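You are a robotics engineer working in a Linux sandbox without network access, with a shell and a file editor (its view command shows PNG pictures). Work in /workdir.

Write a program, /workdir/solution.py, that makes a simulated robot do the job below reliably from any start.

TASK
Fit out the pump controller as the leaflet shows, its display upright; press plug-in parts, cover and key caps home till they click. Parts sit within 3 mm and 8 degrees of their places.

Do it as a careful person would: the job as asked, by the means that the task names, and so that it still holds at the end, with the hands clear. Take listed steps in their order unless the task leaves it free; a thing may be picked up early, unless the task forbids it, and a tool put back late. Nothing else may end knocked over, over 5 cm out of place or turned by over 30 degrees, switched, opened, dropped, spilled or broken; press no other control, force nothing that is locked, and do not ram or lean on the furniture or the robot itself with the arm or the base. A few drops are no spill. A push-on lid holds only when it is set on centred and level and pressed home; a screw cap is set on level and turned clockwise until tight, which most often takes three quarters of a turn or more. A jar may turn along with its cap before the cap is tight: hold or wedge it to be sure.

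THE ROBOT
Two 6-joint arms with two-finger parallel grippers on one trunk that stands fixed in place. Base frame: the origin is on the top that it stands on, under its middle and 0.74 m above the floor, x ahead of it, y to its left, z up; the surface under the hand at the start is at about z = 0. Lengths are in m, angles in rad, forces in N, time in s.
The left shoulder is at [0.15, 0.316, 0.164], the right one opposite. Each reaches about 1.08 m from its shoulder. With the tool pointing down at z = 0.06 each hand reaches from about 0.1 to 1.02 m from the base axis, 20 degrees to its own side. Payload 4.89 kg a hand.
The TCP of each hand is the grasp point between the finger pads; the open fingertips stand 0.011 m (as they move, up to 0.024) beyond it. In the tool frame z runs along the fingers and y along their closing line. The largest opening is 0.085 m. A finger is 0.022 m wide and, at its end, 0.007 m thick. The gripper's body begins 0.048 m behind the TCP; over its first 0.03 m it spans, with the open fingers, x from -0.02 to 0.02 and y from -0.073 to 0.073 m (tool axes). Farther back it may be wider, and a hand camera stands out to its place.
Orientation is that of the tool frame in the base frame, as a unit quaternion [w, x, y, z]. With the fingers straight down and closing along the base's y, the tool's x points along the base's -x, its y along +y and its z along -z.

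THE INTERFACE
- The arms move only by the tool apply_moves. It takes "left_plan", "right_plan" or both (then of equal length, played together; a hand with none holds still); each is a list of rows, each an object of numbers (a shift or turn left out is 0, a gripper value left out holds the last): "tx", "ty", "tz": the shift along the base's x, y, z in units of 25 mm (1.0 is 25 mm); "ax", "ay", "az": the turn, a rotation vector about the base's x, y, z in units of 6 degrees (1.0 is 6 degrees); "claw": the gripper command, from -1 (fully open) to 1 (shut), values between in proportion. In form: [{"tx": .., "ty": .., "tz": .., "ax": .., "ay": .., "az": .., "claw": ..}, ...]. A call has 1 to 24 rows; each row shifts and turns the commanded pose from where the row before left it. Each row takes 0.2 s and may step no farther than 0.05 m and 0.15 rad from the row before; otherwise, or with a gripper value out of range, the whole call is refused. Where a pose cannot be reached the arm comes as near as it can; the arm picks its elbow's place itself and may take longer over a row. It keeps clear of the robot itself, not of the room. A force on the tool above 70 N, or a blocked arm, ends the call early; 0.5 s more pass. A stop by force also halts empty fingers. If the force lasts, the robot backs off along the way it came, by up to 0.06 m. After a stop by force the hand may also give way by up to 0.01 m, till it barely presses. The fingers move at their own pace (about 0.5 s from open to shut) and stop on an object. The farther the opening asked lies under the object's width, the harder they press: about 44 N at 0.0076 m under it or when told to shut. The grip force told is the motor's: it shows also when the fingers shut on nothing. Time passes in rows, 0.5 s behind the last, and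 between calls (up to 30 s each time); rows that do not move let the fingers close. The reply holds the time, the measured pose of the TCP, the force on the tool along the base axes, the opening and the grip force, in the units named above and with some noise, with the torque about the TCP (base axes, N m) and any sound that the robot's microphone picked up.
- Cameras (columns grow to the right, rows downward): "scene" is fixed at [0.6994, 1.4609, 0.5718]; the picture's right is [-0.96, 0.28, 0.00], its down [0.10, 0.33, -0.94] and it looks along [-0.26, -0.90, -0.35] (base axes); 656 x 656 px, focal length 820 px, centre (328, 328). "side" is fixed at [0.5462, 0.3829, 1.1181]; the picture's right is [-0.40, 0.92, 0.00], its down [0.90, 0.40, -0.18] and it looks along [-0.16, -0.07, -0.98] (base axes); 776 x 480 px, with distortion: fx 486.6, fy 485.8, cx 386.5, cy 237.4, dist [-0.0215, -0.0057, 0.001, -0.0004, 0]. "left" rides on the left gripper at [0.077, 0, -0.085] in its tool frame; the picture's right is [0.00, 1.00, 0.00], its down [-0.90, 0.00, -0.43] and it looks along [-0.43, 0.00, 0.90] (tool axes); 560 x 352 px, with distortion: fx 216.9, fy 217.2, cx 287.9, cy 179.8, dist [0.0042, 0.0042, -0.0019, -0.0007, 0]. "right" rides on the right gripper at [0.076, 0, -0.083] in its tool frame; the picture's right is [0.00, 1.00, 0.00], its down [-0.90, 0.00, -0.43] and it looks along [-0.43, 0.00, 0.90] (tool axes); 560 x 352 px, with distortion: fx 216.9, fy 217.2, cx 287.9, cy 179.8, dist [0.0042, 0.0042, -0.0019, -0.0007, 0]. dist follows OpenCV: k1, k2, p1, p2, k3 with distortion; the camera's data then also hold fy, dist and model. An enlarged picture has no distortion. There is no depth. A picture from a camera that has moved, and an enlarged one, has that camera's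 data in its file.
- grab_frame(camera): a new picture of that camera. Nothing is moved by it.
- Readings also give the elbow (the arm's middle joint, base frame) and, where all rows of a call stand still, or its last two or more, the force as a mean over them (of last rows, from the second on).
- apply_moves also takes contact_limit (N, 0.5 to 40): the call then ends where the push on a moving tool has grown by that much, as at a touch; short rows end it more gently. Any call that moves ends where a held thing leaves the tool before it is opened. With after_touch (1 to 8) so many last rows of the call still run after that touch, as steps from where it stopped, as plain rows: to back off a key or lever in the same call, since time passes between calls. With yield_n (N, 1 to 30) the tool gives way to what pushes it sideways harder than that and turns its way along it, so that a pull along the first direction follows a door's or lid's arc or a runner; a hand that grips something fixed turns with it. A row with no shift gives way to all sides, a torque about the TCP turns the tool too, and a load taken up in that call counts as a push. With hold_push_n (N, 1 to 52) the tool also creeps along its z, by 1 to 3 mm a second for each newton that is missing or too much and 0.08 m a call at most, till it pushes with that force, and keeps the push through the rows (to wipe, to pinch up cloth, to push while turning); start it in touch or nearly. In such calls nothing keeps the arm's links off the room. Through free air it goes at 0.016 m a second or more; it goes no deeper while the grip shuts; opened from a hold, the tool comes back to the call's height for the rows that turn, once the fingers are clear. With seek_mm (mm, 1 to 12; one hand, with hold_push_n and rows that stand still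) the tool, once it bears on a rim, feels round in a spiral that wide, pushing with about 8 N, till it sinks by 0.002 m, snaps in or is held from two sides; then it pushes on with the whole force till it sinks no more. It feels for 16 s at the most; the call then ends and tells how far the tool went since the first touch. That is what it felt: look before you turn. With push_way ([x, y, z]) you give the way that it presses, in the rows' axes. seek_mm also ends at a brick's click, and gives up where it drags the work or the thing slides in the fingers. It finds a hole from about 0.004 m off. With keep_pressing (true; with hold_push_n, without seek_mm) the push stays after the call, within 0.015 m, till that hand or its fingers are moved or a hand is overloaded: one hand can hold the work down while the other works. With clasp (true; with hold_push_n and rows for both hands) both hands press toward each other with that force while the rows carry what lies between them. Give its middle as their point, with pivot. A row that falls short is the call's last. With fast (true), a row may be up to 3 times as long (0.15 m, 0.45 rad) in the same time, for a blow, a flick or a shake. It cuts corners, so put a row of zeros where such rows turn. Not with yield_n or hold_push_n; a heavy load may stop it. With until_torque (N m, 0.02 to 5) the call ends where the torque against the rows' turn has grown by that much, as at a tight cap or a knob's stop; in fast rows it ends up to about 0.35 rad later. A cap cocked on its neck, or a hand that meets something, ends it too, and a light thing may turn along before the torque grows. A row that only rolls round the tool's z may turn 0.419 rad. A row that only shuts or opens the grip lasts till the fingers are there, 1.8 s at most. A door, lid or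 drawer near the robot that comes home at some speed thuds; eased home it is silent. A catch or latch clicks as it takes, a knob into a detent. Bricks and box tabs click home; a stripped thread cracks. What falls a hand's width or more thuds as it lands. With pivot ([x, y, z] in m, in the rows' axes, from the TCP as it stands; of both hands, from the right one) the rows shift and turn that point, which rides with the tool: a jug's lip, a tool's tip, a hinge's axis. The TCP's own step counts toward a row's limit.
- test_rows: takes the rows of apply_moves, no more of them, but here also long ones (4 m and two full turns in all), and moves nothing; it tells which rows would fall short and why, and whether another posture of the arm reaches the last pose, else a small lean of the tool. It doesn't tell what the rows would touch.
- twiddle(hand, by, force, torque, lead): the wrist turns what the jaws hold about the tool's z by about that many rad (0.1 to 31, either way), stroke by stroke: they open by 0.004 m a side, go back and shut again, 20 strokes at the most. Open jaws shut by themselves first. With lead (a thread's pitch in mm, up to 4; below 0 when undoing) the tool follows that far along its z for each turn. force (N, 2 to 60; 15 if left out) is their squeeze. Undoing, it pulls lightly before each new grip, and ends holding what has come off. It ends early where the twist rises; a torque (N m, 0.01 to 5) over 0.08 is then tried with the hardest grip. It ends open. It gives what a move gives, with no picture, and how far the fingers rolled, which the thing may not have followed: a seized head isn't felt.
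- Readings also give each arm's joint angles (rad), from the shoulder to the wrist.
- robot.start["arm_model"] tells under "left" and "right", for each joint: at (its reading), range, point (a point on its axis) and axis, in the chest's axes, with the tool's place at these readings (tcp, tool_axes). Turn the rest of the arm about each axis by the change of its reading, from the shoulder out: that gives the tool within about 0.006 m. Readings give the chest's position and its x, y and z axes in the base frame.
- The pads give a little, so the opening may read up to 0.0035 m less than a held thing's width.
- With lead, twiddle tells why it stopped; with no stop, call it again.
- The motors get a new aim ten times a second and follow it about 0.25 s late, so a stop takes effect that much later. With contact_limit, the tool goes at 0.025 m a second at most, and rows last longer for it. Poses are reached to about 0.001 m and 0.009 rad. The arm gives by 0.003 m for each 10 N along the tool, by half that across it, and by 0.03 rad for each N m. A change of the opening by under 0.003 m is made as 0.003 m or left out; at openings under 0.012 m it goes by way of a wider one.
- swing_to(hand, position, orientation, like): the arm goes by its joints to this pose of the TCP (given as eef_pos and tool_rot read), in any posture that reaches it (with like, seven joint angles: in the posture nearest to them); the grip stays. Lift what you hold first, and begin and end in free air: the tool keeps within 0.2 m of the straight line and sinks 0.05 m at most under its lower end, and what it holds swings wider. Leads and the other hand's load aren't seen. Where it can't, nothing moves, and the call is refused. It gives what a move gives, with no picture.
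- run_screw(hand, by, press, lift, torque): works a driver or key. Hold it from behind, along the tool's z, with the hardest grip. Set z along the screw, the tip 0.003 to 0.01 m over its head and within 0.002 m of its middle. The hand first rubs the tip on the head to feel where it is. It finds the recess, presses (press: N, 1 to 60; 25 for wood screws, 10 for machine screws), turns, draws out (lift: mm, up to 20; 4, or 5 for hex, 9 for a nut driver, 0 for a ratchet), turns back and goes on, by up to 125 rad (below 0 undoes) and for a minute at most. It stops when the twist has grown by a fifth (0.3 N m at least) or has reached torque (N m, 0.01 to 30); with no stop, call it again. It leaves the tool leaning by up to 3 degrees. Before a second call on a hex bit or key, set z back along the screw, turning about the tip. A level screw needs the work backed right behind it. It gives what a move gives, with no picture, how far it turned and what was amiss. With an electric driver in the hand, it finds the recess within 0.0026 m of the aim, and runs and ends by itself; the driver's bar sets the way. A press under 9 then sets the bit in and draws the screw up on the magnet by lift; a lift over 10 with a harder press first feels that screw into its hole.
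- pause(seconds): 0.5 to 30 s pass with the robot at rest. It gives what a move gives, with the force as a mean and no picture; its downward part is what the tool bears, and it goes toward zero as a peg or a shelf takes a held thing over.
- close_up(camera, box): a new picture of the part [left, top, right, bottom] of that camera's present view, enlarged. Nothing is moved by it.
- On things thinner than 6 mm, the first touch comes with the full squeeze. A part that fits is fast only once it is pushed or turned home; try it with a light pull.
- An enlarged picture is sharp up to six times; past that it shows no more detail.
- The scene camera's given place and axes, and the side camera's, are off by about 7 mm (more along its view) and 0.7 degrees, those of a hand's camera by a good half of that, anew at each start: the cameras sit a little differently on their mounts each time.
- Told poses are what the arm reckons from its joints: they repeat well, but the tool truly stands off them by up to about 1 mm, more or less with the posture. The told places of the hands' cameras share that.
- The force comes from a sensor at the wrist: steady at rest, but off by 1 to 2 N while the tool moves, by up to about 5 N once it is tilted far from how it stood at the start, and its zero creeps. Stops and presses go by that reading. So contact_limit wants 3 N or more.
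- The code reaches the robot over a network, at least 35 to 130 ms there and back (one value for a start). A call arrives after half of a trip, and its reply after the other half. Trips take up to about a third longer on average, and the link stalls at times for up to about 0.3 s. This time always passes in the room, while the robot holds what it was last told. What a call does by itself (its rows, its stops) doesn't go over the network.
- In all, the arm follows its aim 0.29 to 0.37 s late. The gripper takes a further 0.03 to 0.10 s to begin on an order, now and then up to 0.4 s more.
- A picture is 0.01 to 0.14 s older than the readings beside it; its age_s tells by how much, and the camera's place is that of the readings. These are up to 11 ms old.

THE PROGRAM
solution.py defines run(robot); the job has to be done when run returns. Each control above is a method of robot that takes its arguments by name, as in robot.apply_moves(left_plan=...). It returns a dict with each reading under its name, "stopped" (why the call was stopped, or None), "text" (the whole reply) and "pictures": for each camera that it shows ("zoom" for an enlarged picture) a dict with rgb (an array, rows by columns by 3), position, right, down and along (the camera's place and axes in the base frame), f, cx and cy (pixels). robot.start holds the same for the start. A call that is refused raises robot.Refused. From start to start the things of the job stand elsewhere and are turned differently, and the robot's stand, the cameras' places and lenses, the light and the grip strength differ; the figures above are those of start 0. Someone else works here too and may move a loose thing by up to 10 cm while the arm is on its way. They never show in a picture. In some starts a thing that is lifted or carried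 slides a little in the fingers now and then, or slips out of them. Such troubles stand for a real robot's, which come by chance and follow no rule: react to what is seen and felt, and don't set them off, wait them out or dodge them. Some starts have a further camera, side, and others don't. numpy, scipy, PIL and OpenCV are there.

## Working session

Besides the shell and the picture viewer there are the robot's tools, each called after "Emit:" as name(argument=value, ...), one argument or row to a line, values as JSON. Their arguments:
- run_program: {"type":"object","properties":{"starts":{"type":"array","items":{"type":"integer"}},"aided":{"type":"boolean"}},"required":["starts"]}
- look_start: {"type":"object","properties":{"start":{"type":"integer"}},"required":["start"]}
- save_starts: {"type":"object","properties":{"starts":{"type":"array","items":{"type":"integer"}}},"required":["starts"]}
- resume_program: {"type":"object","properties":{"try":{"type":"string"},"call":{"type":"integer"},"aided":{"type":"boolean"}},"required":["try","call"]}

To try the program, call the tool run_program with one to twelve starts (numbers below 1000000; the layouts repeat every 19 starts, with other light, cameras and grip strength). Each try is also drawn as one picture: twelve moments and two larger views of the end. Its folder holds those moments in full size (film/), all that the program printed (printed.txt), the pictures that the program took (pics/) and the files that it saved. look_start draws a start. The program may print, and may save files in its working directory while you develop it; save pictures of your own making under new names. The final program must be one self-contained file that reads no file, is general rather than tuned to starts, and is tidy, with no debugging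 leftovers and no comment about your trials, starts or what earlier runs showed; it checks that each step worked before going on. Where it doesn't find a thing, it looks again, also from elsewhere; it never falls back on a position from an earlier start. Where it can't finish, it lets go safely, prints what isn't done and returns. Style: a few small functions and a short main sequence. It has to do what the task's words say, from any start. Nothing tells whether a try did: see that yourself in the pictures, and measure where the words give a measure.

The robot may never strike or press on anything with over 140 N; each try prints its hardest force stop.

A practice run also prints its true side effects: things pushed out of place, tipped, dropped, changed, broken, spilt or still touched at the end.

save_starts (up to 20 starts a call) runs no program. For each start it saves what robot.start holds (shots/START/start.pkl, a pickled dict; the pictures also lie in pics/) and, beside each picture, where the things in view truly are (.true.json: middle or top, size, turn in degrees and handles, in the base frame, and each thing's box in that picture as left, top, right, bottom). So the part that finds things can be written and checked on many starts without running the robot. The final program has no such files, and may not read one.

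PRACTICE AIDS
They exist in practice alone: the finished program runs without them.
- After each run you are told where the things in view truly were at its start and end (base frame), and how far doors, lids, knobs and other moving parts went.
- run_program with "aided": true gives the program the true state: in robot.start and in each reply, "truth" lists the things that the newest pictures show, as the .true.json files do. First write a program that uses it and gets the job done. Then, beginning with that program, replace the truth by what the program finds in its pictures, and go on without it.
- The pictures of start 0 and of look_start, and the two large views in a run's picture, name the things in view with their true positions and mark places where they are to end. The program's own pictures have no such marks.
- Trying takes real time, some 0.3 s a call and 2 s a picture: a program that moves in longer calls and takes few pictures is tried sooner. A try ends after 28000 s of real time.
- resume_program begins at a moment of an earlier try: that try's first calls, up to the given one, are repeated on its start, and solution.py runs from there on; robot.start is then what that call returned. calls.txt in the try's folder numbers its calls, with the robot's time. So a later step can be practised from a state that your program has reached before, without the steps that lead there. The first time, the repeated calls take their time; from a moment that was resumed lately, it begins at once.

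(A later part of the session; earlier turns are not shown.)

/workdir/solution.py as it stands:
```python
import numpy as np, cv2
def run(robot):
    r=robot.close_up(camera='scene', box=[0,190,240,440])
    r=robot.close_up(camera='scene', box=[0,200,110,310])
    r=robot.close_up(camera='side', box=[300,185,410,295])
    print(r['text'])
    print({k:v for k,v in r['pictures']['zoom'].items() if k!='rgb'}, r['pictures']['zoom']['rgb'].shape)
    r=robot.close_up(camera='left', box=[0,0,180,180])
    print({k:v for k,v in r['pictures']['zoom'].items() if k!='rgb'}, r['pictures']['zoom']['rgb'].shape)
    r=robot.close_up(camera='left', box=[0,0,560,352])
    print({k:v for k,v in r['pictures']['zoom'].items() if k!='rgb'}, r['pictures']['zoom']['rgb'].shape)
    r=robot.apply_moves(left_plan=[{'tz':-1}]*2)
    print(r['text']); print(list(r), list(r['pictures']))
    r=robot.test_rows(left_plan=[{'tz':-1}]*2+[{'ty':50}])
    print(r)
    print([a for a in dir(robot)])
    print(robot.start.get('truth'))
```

View /workdir/runs/002_start0/pics/001_zoom.png

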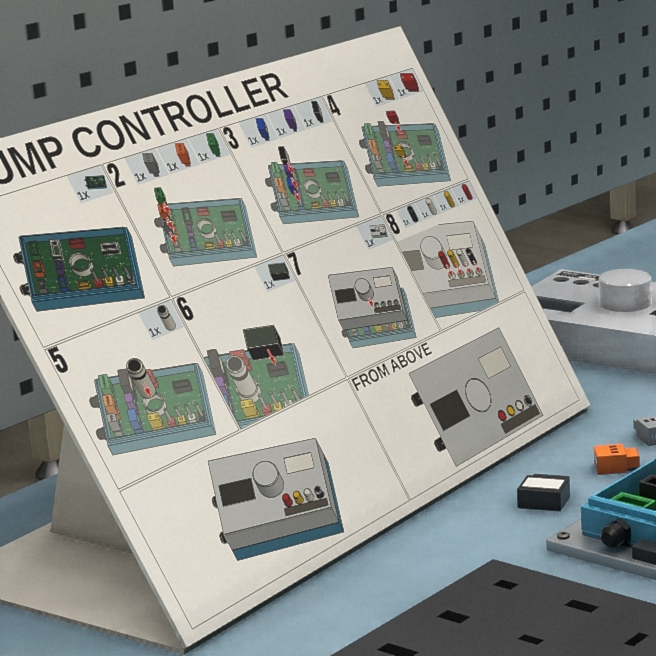

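View /workdir/runs/002_start0/pics/003_zoom.png

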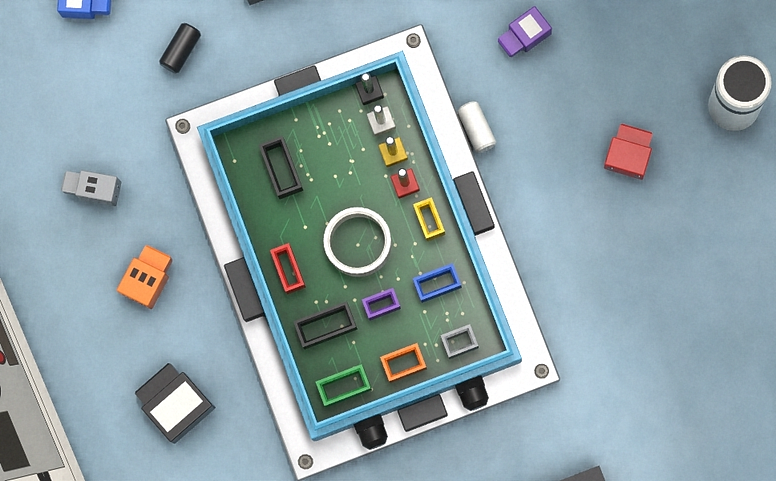

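View /workdir/runs/002_start0/film.png

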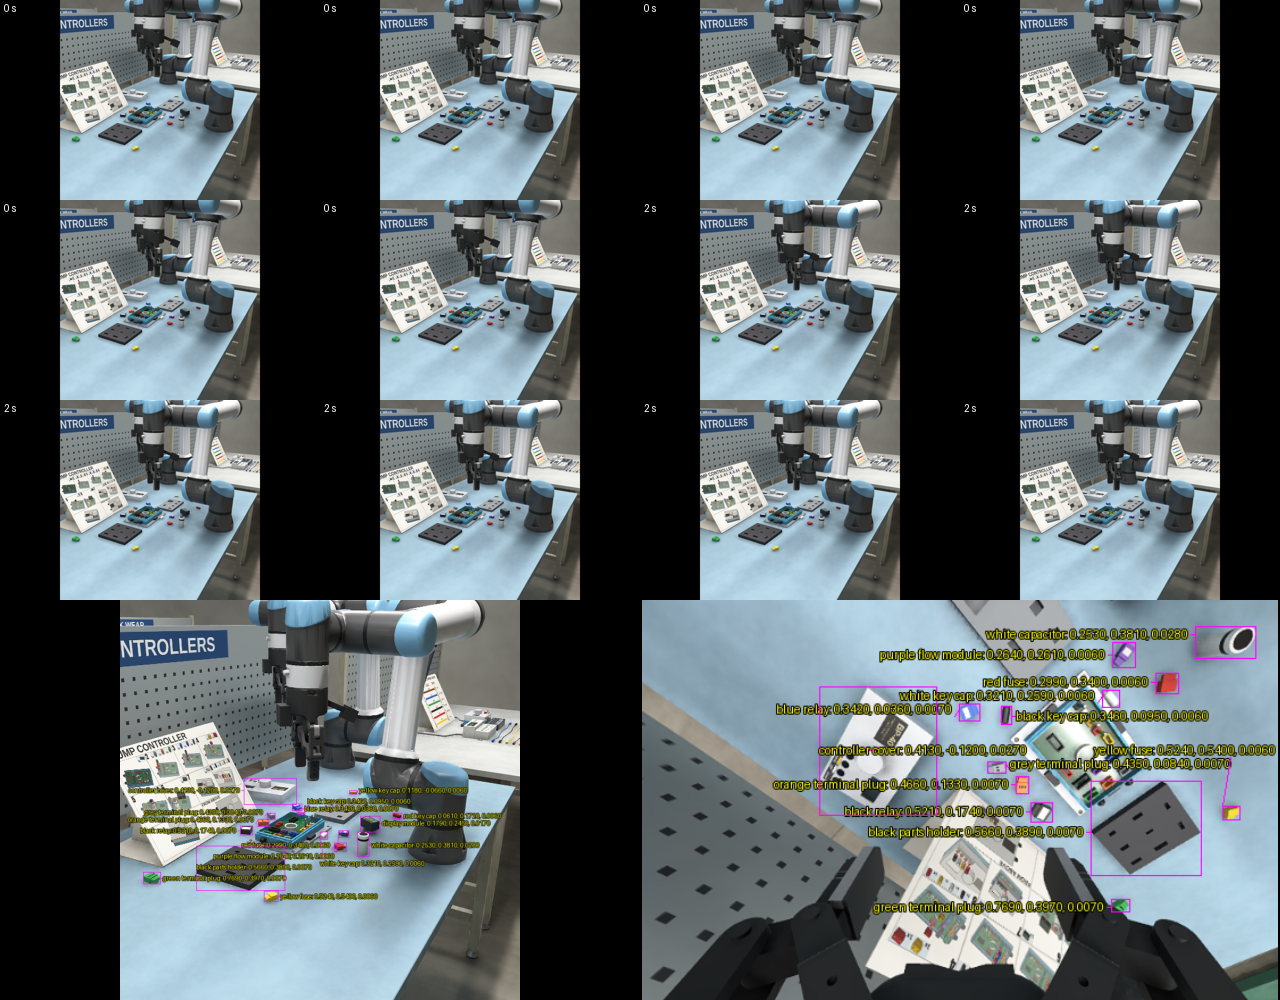

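```bash
mkdir -p /workdir/dev && cd /workdir && cat > dev/x0.py <<'E'
import numpy as np, cv2, pickle, time
from scipy.spatial.transform import Rotation as Rot
def rot_of(q): return Rot.from_quat([q[1],q[2],q[3],q[0]]).as_matrix()
def quat_of(R):
    x,y,z,w=Rot.from_matrix(R).as_quat(); return [float(w),float(x),float(y),float(z)]
def rz(a): return Rot.from_rotvec([0,0,a]).as_matrix()
def ry(a): return Rot.from_rotvec([0,a,0]).as_matrix()
def rx(a): return Rot.from_rotvec([a,0,0]).as_matrix()
DOWN=np.diag([-1.,1,-1])
class X:
    def __init__(s,robot): s.r=robot; s.last=robot.start; s.n=0
    def pose(s,h): return np.array(s.last[h+'_eef_pos']), rot_of(s.last[h+'_tool_rot'])
    def go(s,h,p,R=None,claw=None,step=0.04,**kw):
        p0,R0=s.pose(h)
        if R is None: R=R0
        d=np.array(p)-p0; w=Rot.from_matrix(R@R0.T).as_rotvec()
        n=int(max(1,np.ceil(np.linalg.norm(d)/step),np.ceil(np.linalg.norm(w)/0.14)))
        row=dict(zip(['tx','ty','tz','ax','ay','az'],map(float,[*(d/n/0.025),*(w/n/np.radians(6))])))
        if claw is not None: row['claw']=claw
        while n>0:
            s.last=s.r.apply_moves(**{h+'_plan':[row]*min(n,24)},**kw); n-=24
            if s.last['stopped']: print('stopped',s.last['stopped']); break
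        return s.last
    def swing(s,h,p,R,like=None):
        kw={} if like is None else {'like':like}
        s.last=s.r.swing_to(hand=h,position=[float(v) for v in p],orientation=quat_of(R),**kw); return s.last
    def look_pose(s,target,dist,yaw,pitch):
        """camera at dist from target, looking pitch from straight down toward heading yaw"""
        R=rz(yaw)@ry(np.radians(25.5)-pitch)@DOWN
        along=R@np.array([-0.431,0,0.902])
        return np.array(target)-dist*along-R@np.array([0.077,0,-0.085]),R
    def zoom(s,h,k,u=287.9,v=179.8,name=None):
        r=s.r.close_up(camera=h,box=[int(u-280/k),int(v-176/k),int(u+280/k),int(v+176/k)])
        return r['pictures']['zoom']
E
cat dev/x0.py > solution.py; cat >> solution.py <<'E'
def run(robot):
    x=X(robot)
    t=time.time()
    p,R=x.look_pose([0.655,0.123,0.14],0.30,np.radians(-45),np.radians(50))
    print(p)
    x.go('right',[0.3,-0.2,0.35])
    r=x.go('left',p,R); print(r['text'],p,quat_of(R))
    print('t',time.time()-t)
    x.zoom('left',1)
    for u in (165,247,329,411):
        for v in (105,155,205,255):
            x.zoom('left',5.5,u,v)
    print('t',time.time()-t)
E
```

```text
(no output)
```

Emit:
run_program(
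  starts=[0],
)

```text
start 0: the program crashed; ended at 5 s after 3 calls; force stops 0; side effects: none; picture: runs/003_start0/film.png
truly, at the start (base frame, m): white capacitor middle [0.253, 0.381, 0.028], turned -47.0 degrees; green terminal plug middle [0.769, 0.397, 0.007], turned 135.0 degrees; orange terminal plug middle [0.466, 0.133, 0.007], turned 178.0 degrees; grey terminal plug middle [0.435, 0.084, 0.007], turned -76.0 degrees; black relay middle [0.521, 0.174, 0.007], turned -114.0 degrees; purple flow module middle [0.264, 0.261, 0.006], turned -29.0 degrees; blue relay middle [0.342, 0.036, 0.007], turned 111.0 degrees; red fuse middle [0.299, 0.34, 0.006], turned 97.0 degrees; yellow fuse middle [0.524, 0.54, 0.006], turned -71.0 degrees; display module middle [0.179, 0.245, 0.017], turned 109.0 degrees; controller cover middle [0.413, -0.12, 0.027], turned -37.0 degrees; red key cap middle [0.061, 0.172, 0.006], turned 121.0 degrees; yellow key cap middle [0.118, -0.066, 0.006], turned -21.0 degrees; white key cap middle [0.321, 0.259, 0.006], turned 138.0 degrees; black key cap middle [0.346, 0.095, 0.006], turned 175.0 degrees; controller housing middle [0.412, 0.235, 0.03], turned -135.0 degrees
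truly, at the end (base frame, m): white capacitor middle [0.253, 0.381, 0.028], turned -47.0 degrees; green terminal plug middle [0.769, 0.397, 0.007], turned 135.0 degrees; orange terminal plug middle [0.466, 0.133, 0.007], turned 178.0 degrees; grey terminal plug middle [0.435, 0.084, 0.007], turned -76.0 degrees; black relay middle [0.521, 0.174, 0.007], turned -114.0 degrees; purple flow module middle [0.264, 0.261, 0.006], turned -29.0 degrees; blue relay middle [0.342, 0.036, 0.007], turned 111.0 degrees; red fuse middle [0.299, 0.34, 0.006], turned 97.0 degrees; yellow fuse middle [0.524, 0.54, 0.006], turned -71.0 degrees; display module middle [0.179, 0.245, 0.017], turned 109.0 degrees; controller cover middle [0.413, -0.12, 0.027], turned -37.0 degrees; red key cap middle [0.061, 0.172, 0.006], turned 121.0 degrees; yellow key cap middle [0.118, -0.066, 0.006], turned -21.0 degrees; white key cap middle [0.321, 0.259, 0.006], turned 138.0 degrees; black key cap middle [0.346, 0.095, 0.006], turned 175.0 degrees; controller leaflet middle [0.678, 0.118, 0.133], turned -132.0 degrees
[0.56692417 0.21107583 0.28720036]
t: 4.9
left_eef_pos: [0.567, 0.2109, 0.2879]
left_tool_rot: [0.192, 0.375, 0.903, -0.079]
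left_ft_force: [0.7, -0.2, -1.1]
left_moment: [-0.02, 0.06, -0.04]
left_width: 0.0851
left_grasp_force: 0.0
left_joint angles: [0.012, -0.077, 0.0, 1.93, 2.162, 1.283, -0.73]
left_elbow: [0.0269, 0.4131, 0.5881]
right_eef_pos: [0.3003, -0.1996, 0.3501]
right_tool_rot: [0.0, 0.0, 1.0, 0.0]
right_ft_force: [-0.3, 0.1, 0.1]
right_moment: [-0.01, -0.04, 0.0]
right_width: 0.0851
right_grasp_force: 0.1
right_joint angles: [0.318, -0.468, 0.0, 1.915, 1.445, 1.571, 0.318]
right_elbow: [-0.124, -0.4729, 0.5429]
left joints allow a turn about the tool's z of: [2.269, -3.665]
chest position: [-0.0001, -0.0, 0.1641]
chest axes: [[1.0, 0.0, 0.0], [0.0, 1.0, 0.0], [0.0, 0.0, 1.0]] [0.56692417 0.21107583 0.28720036] [0.1960266085612306, 0.37397015403507244, 0.9028438177942272, -0.0811968798520636]
t 1.2352142333984375
Traceback (most recent call last):
  File "solution.py", line 43, in run
    x.zoom('left',1)
    ~~~~~~^^^^^^^^^^
  File "solution.py", line 33, in zoom
    r=s.r.close_up(camera=h,box=[int(u-280/k),int(v-176/k),int(u+280/k),int(v+176/k)])
Refused: 567 is not a number from 0 to 560
```

```bash
cd /workdir && python3 - <<'E'
import re
for f in ['dev/x0.py','solution.py']:
    s=open(f).read()
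    s=s.replace("r=s.r.close_up(camera=h,box=[int(u-280/k),int(v-176/k),int(u+280/k),int(v+176/k)])","u=np.clip(u,280/k,560-280/k); v=np.clip(v,176/k,352-176/k)\n        r=s.r.close_up(camera=h,box=[int(u-280/k),int(v-176/k),int(u+280/k),int(v+176/k)])")
    s=s.replace("r=x.go('left',p,R); print(r['text'],p,quat_of(R))","r=x.go('left',p,R)")
    open(f,'w').write(s)
E
```

```text
(no output)
```

Emit:
run_program(
  starts=[0],
)

```text
start 0: the program ran to its end; ended at 7 s after 19 calls; force stops 0; side effects: none; picture: runs/004_start0/film.png
truly, at the start (base frame, m): white capacitor middle [0.253, 0.381, 0.028], turned -47.0 degrees; green terminal plug middle [0.769, 0.397, 0.007], turned 135.0 degrees; orange terminal plug middle [0.466, 0.133, 0.007], turned 178.0 degrees; grey terminal plug middle [0.435, 0.084, 0.007], turned -76.0 degrees; black relay middle [0.521, 0.174, 0.007], turned -114.0 degrees; purple flow module middle [0.264, 0.261, 0.006], turned -29.0 degrees; blue relay middle [0.342, 0.036, 0.007], turned 111.0 degrees; red fuse middle [0.299, 0.34, 0.006], turned 97.0 degrees; yellow fuse middle [0.524, 0.54, 0.006], turned -71.0 degrees; display module middle [0.179, 0.245, 0.017], turned 109.0 degrees; controller cover middle [0.413, -0.12, 0.027], turned -37.0 degrees; red key cap middle [0.061, 0.172, 0.006], turned 121.0 degrees; yellow key cap middle [0.118, -0.066, 0.006], turned -21.0 degrees; white key cap middle [0.321, 0.259, 0.006], turned 138.0 degrees; black key cap middle [0.346, 0.095, 0.006], turned 175.0 degrees; controller housing middle [0.412, 0.235, 0.03], turned -135.0 degrees
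truly, at the end (base frame, m): white capacitor middle [0.253, 0.381, 0.028], turned -47.0 degrees; green terminal plug middle [0.769, 0.397, 0.007], turned 135.0 degrees; orange terminal plug middle [0.466, 0.133, 0.007], turned 178.0 degrees; grey terminal plug middle [0.435, 0.084, 0.007], turned -76.0 degrees; black relay middle [0.521, 0.174, 0.007], turned -114.0 degrees; purple flow module middle [0.264, 0.261, 0.006], turned -29.0 degrees; blue relay middle [0.342, 0.036, 0.007], turned 111.0 degrees; red fuse middle [0.299, 0.34, 0.006], turned 97.0 degrees; yellow fuse middle [0.524, 0.54, 0.006], turned -71.0 degrees; display module middle [0.179, 0.245, 0.017], turned 109.0 degrees; controller cover middle [0.413, -0.12, 0.027], turned -37.0 degrees; red key cap middle [0.061, 0.172, 0.006], turned 121.0 degrees; yellow key cap middle [0.118, -0.066, 0.006], turned -21.0 degrees; white key cap middle [0.321, 0.259, 0.006], turned 138.0 degrees; black key cap middle [0.346, 0.095, 0.006], turned 175.0 degrees; controller leaflet middle [0.678, 0.118, 0.133], turned -132.0 degrees
[0.56692417 0.21107583 0.28720036]
t 1.1701407432556152
t 5.521390676498413
```

```bash
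cd /workdir && cat > dev/mosaic.py <<'E'
import cv2,json,glob,sys,numpy as np
fs=sorted(glob.glob(sys.argv[1]+'/pics/*_zoom.json'))[1:]
F=1190
out=np.zeros((1300,2000,3),np.uint8)
for f in fs:
    c=json.load(open(f)); im=cv2.imread(f[:-4]+'png')
    k=F/c['f']
    M=np.array([[k,0,1000-k*c['cx']],[0,k,650-k*c['cy']]])
    w=cv2.warpAffine(im,M,(2000,1300)); m=cv2.warpAffine(np.ones(im.shape[:2],np.uint8),M,(2000,1300),flags=cv2.INTER_NEAREST)
    m=cv2.erode(m,np.ones((3,3)))>0
    out[m]=w[m]
cv2.imwrite('v/a.png',out)
E
python3 dev/mosaic.py runs/004_start0
```

```text
(no output)
```

View /workdir/v/a.png

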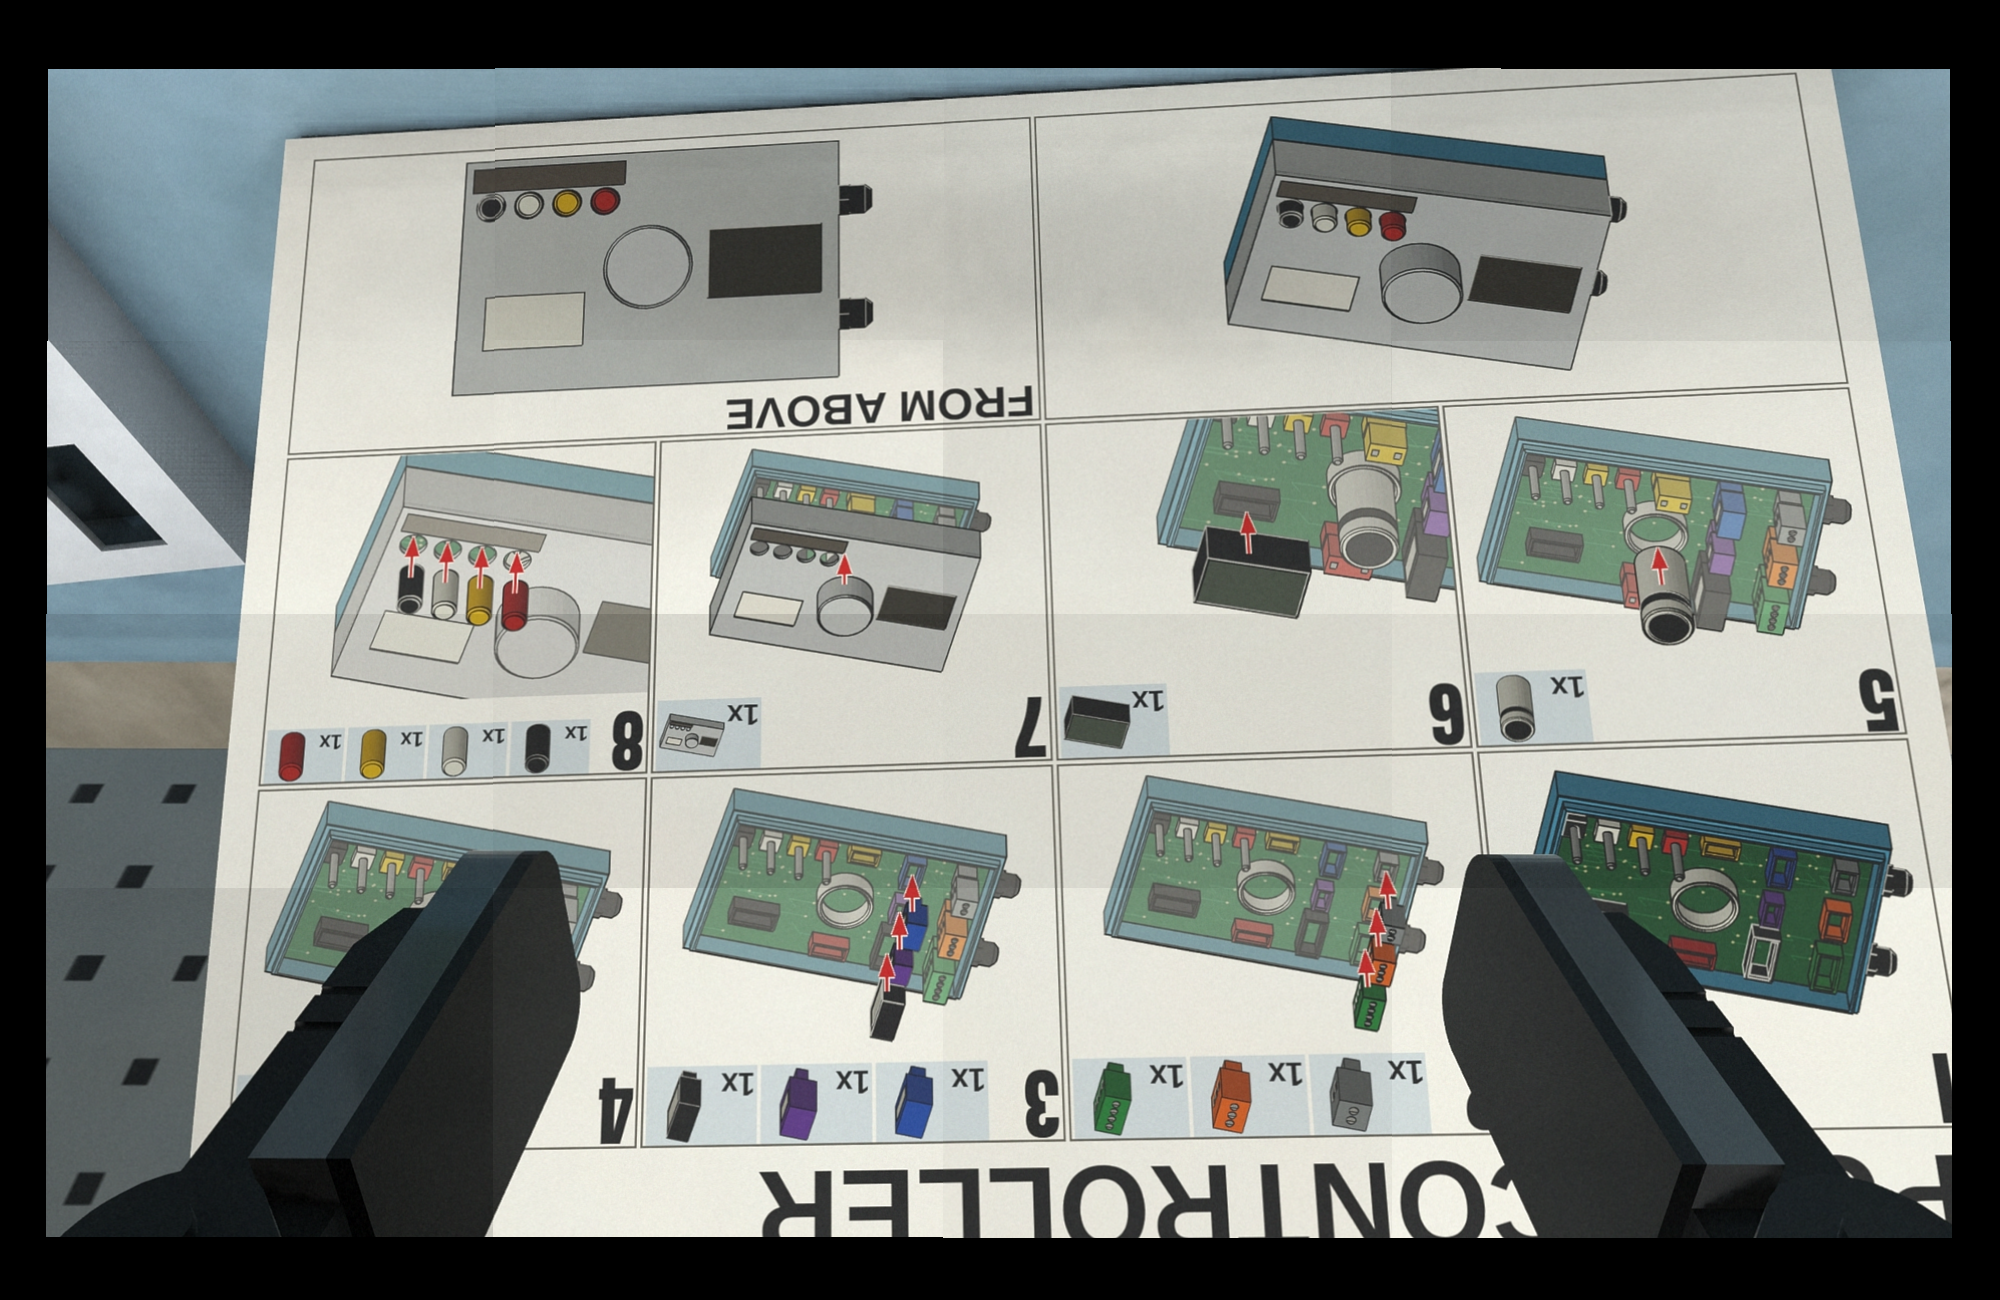

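```bash
cd /workdir && python3 -c "
import cv2,numpy as np
a=cv2.imread('v/a.png')
r=lambda b:cv2.resize(cv2.rotate(a[b[1]:b[3],b[0]:b[2]],cv2.ROTATE_180),None,fx=2.2,fy=2.2,interpolation=cv2.INTER_CUBIC)
cv2.imwrite('v/b.png',np.vstack([r((640,770,1480,1150)),r((1050,400,1890,750))]))"
```

```text
(no output)
```

View /workdir/v/b.png

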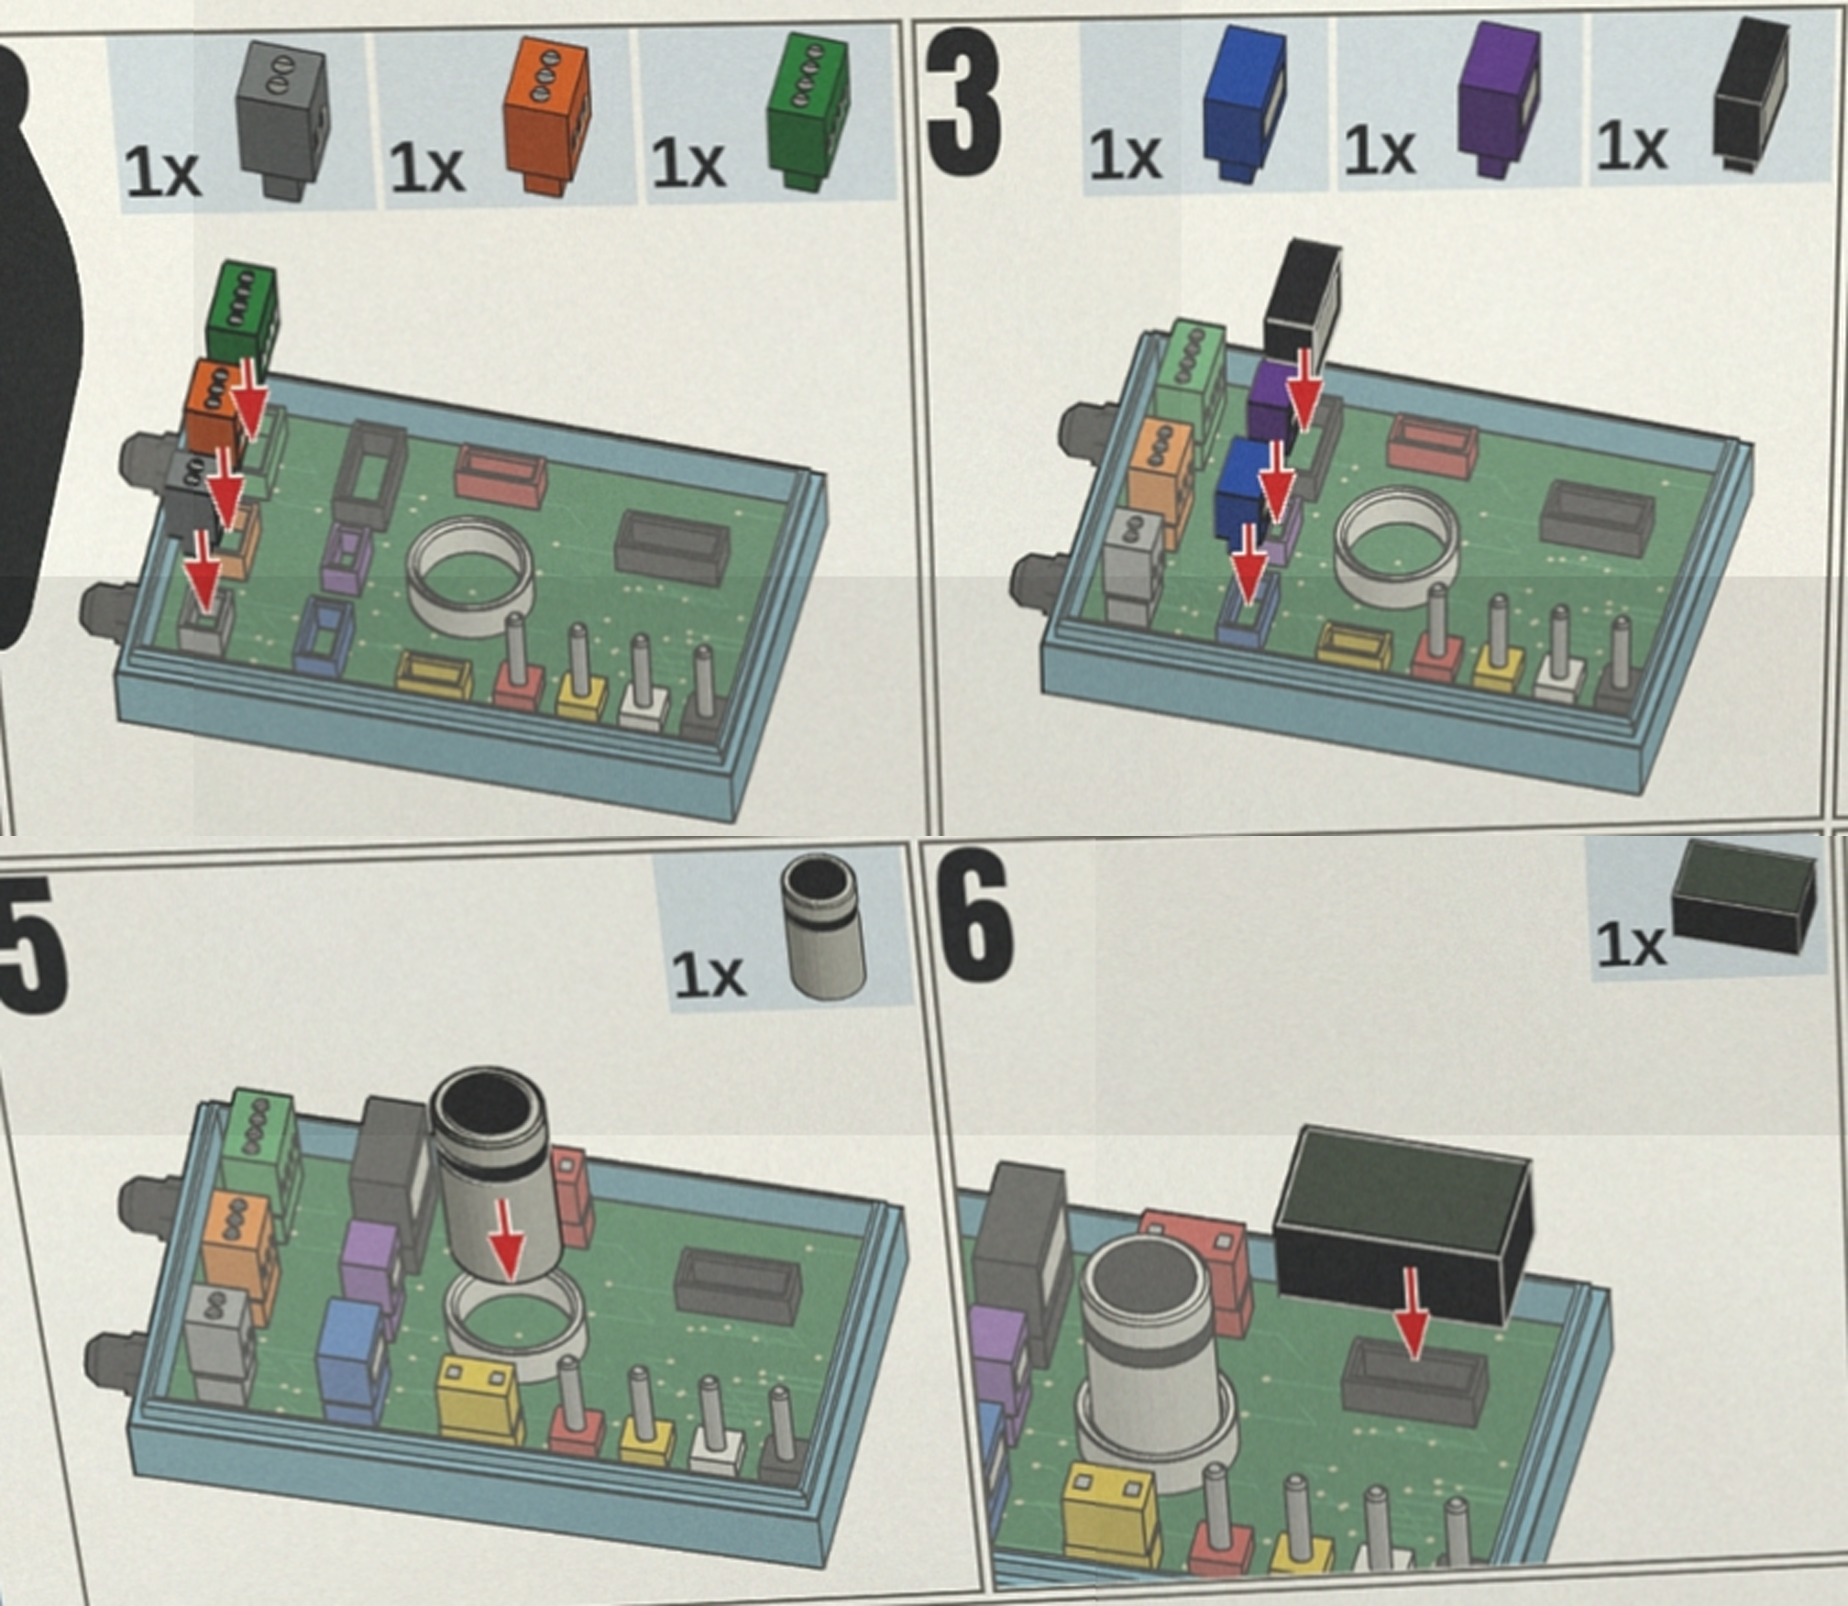

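```bash
cd /workdir && cat > dev/t1.py <<'E'
import cv2,numpy as np,pickle
def proj(c,P):
    d=P-c['position']; x=d@c['right']/(d@c['along']); y=d@c['down']/(d@c['along'])
    if 'dist' in c:
        k1,k2,p1,p2,k3=c['dist']; r2=x*x+y*y; s=1+k1*r2+k2*r2*r2
        x,y=x*s+2*p1*x*y+p2*(r2+2*x*x), y*s+p1*(r2+2*y*y)+2*p2*x*y
    return c['f']*x+c['cx'],c.get('fy',c['f'])*y+c['cy']
def ortho(c,o,yaw,w,h,res,z):
    u,v=np.meshgrid((np.arange(w)-w/2)*res,-(np.arange(h)-h/2)*res)
    P=np.stack([o[0]+u*np.cos(yaw)-v*np.sin(yaw),o[1]+u*np.sin(yaw)+v*np.cos(yaw),u*0+z],-1)
    a,b=proj(c,P)
    return cv2.remap(c['rgb'][...,::-1],a.astype('f4'),b.astype('f4'),cv2.INTER_CUBIC)
if __name__=='__main__':
  ims=[];big=[]
  for s in range(19):
    d=pickle.load(open(f'shots/{s}/start.pkl','rb')); c=d['pictures']['side']
    o,yaw=((0.412,0.235),-135) if s!=2 else ((0.37,-0.22),-90)
    ims.append(ortho(c,o,np.radians(yaw),380,260,0.0006,0.015))
    big.append(cv2.resize(c['rgb'][...,::-1],(640,396)))
  ims.append(ims[0]*0)
  cv2.imwrite('v/a.png',np.vstack([np.hstack(ims[i:i+5]) for i in range(0,20,5)]))
  cv2.imwrite('v/b.jpg',np.vstack([np.hstack([big[j] for j in r]) for r in [(2,3,4),(6,9,11),(14,16,17)]]))
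E
python3 dev/t1.py
```

```text
(no output)
```

View /workdir/v/a.png

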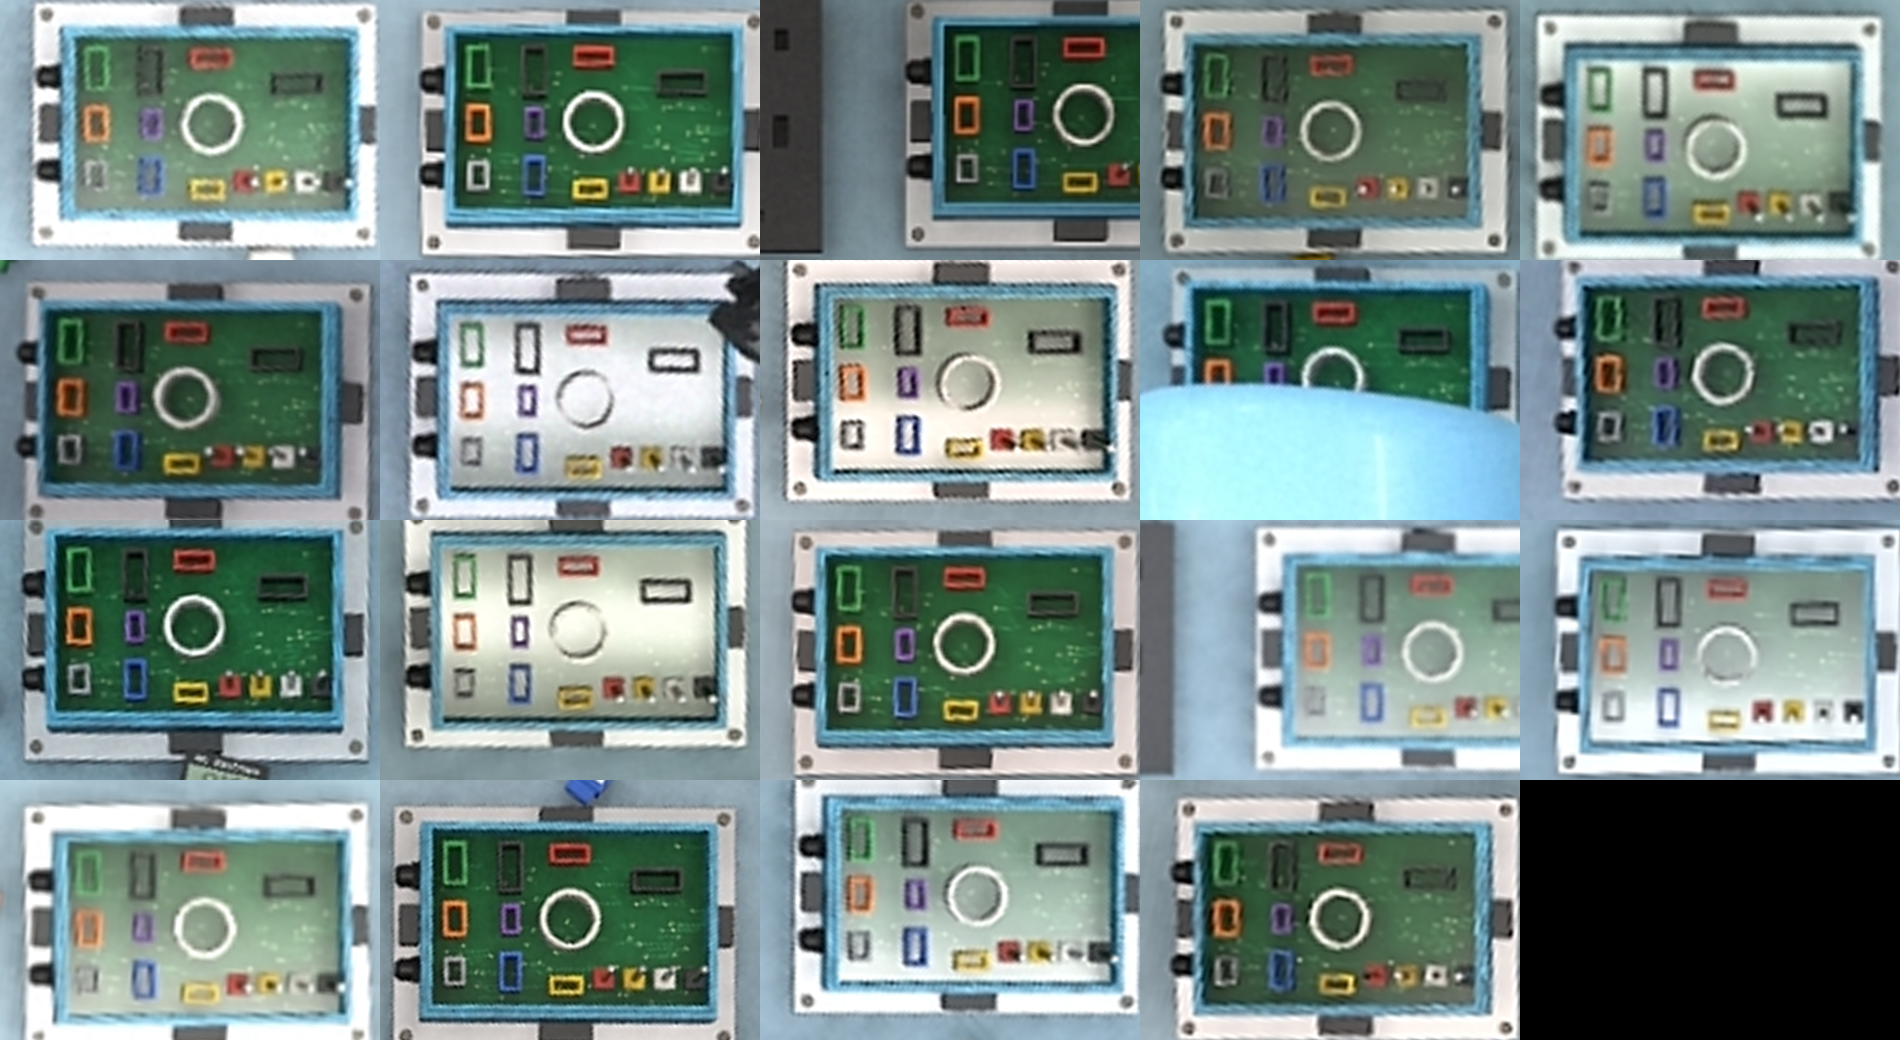

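View /workdir/v/b.jpg

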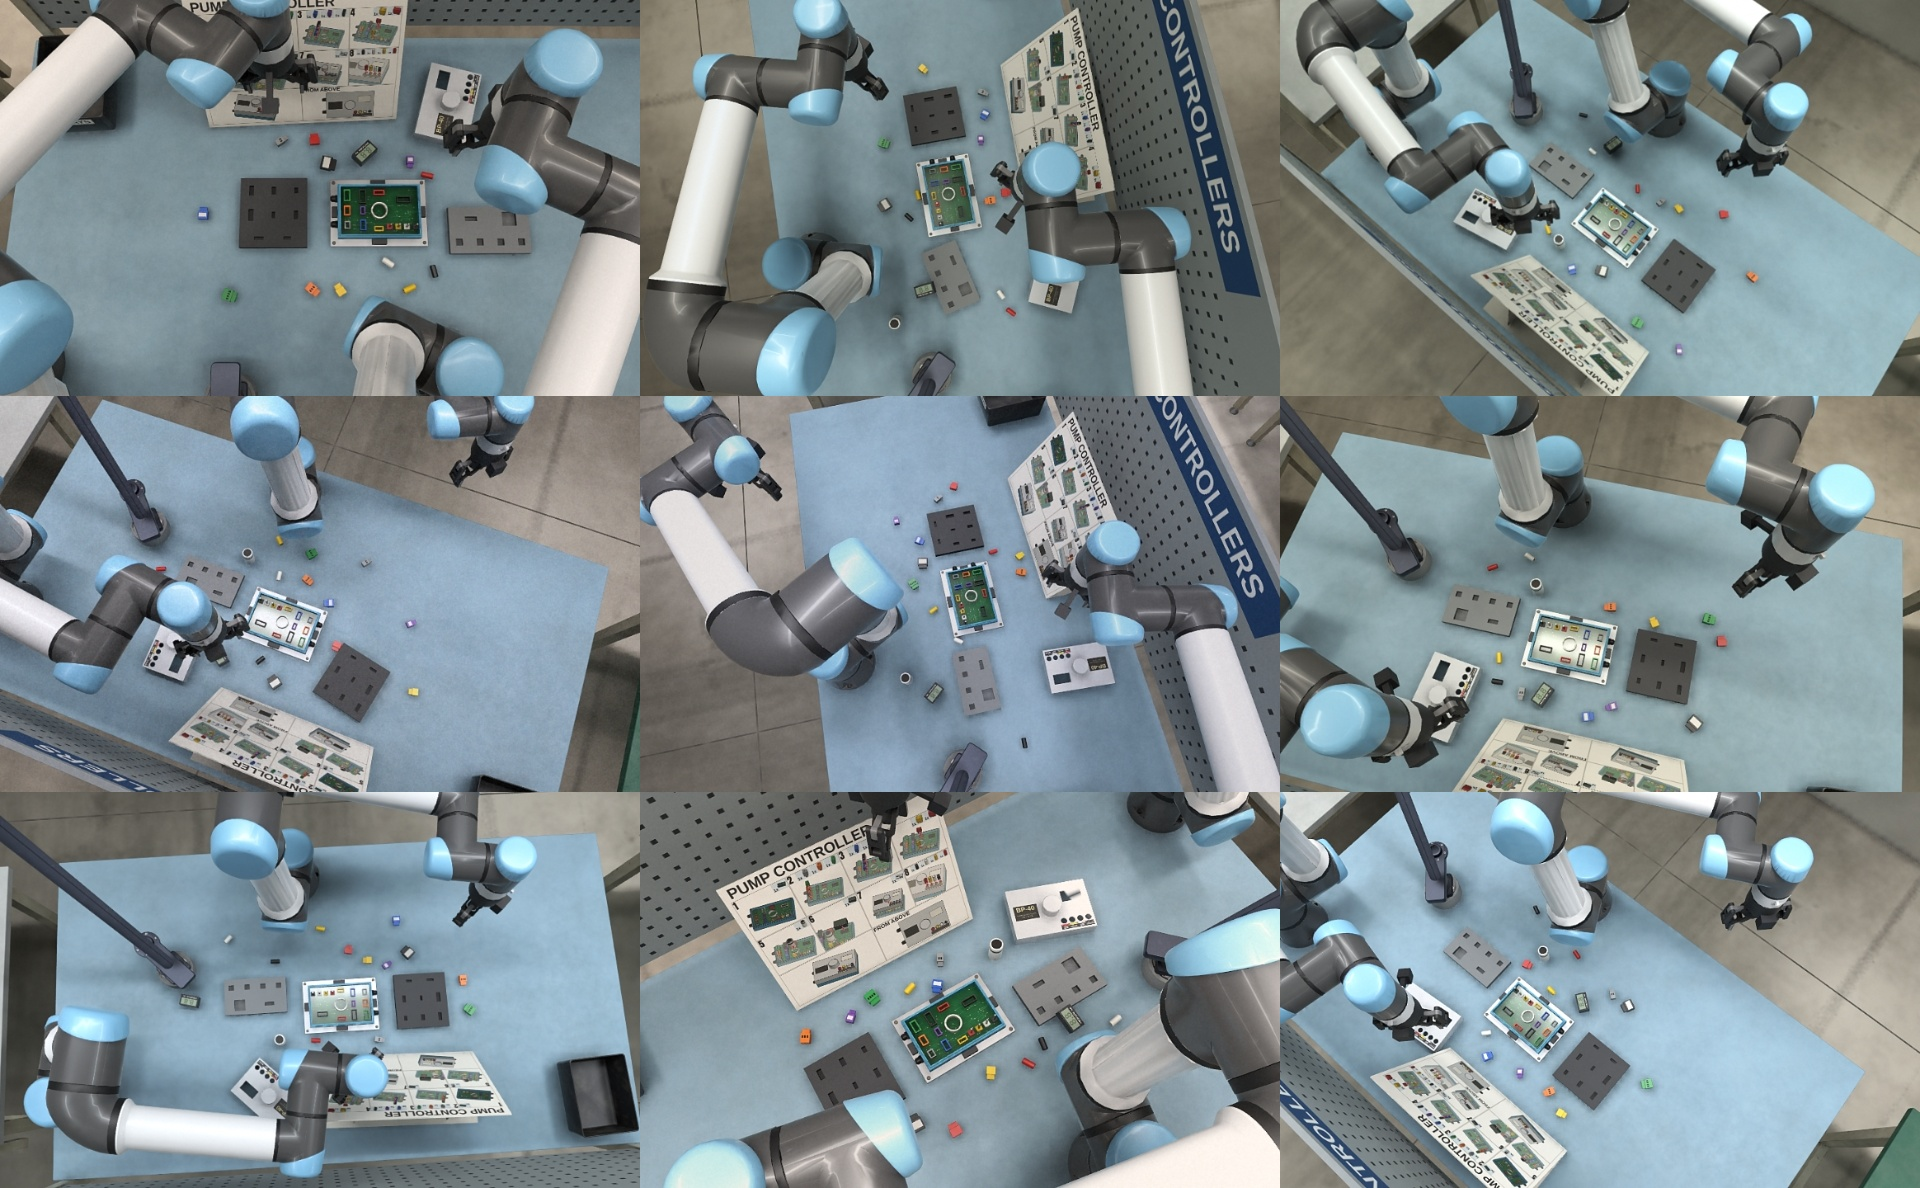

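```bash
cd /workdir && cat >> dev/x0.py <<'E'
    def at(s,h,k,P,tag):
        """zoom k around world point P, stored with the readings"""
        p,R=s.pose(h)
        if h in('left','right'):
            c=p+R@np.array([0.077,0,-0.085]); d=R.T@(np.array(P)-c)
            z=d@[-0.431,0,0.902]; u=287.9+217*d[1]/z; v=179.8+217*(d@[-0.902,0,-0.431])/z
        pic=s.zoom(h,k,u,v)
        pic['tag']=tag; pic['read']={k:v for k,v in s.last.items() if k not in('pictures','text')}
        s.log=getattr(s,'log',[])+[pic]
    def save(s): pickle.dump(s.log,open('log.pkl','wb'))
E
cat dev/x0.py > solution.py; cat >> solution.py <<'E'
def run(robot):
    x=X(robot); D=np.radians
    x.go('right',[0.3,-0.35,0.35])
    H=[0.412,0.235,0.02]
    def err(p,R):
        q,S=x.pose('left'); return np.round((q-p)*1e3,1), np.round(Rot.from_matrix(S@R.T).as_rotvec()*1e3,0)
    for yaw,pitch in [(0,0),(0,30),(-45,0),(-45,35),(-90,30),(-135,0),(-135,30),(-45,15),(45,0),(45,35),(90,30),(135,10)]:
        p,R=x.look_pose(H,0.26,D(yaw),D(pitch))
        x.go('left',p,R); e=err(p,R)
        x.go('left',p,R); e2=err(p,R)
        x.last=robot.pause(seconds=1); print(yaw,pitch,e,e2,err(p,R))
        x.at('left',1.9,H,'housing')
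        for dx in (-0.05,0,0.05):
            for dy in (-0.03,0.03):
                x.at('left',5,H+rz(D(-135))@[dx,dy,0],'housing')
    x.go('left',[0.45,0.4,0.25],DOWN)
    for name,P,yw,k in [('blackholder',[0.566,0.389,0.014],-45,2),('green',[0.769,0.397,0.007],0,6),('yfuse',[0.524,0.54,0.006],0,6),('rfuse',[0.299,0.34,0.006],-45,6),('relay',[0.521,0.174,0.007],-45,6),('orange',[0.466,0.133,0.007],-45,6),('greyp',[0.435,0.084,0.007],-45,6),('blue',[0.342,0.036,0.007],-45,6),('blackcap',[0.346,0.095,0.006],-45,6),('whitecap',[0.321,0.259,0.006],-45,6),('purple',[0.264,0.261,0.006],-45,6),('greyholder',[0.212,0.092,0.014],-45,2),('cover',[0.413,-0.12,0.03],-60,2)]:
        for yaw,pitch in [(0,0),(-40,40),(40,40)]:
            p,R=x.look_pose(P,0.22 if k==6 else 0.26,D(yaw+yw),D(pitch))
            x.go('left',p,R); x.at('left',k,P,name)
            if name in('rfuse',): x.at('left',3.5,[0.253,0.381,0.028],'cap')
            if name in('purple',): x.at('left',5,[0.179,0.245,0.017],'display')
    x.save()
E
```

```text
(no output)
```

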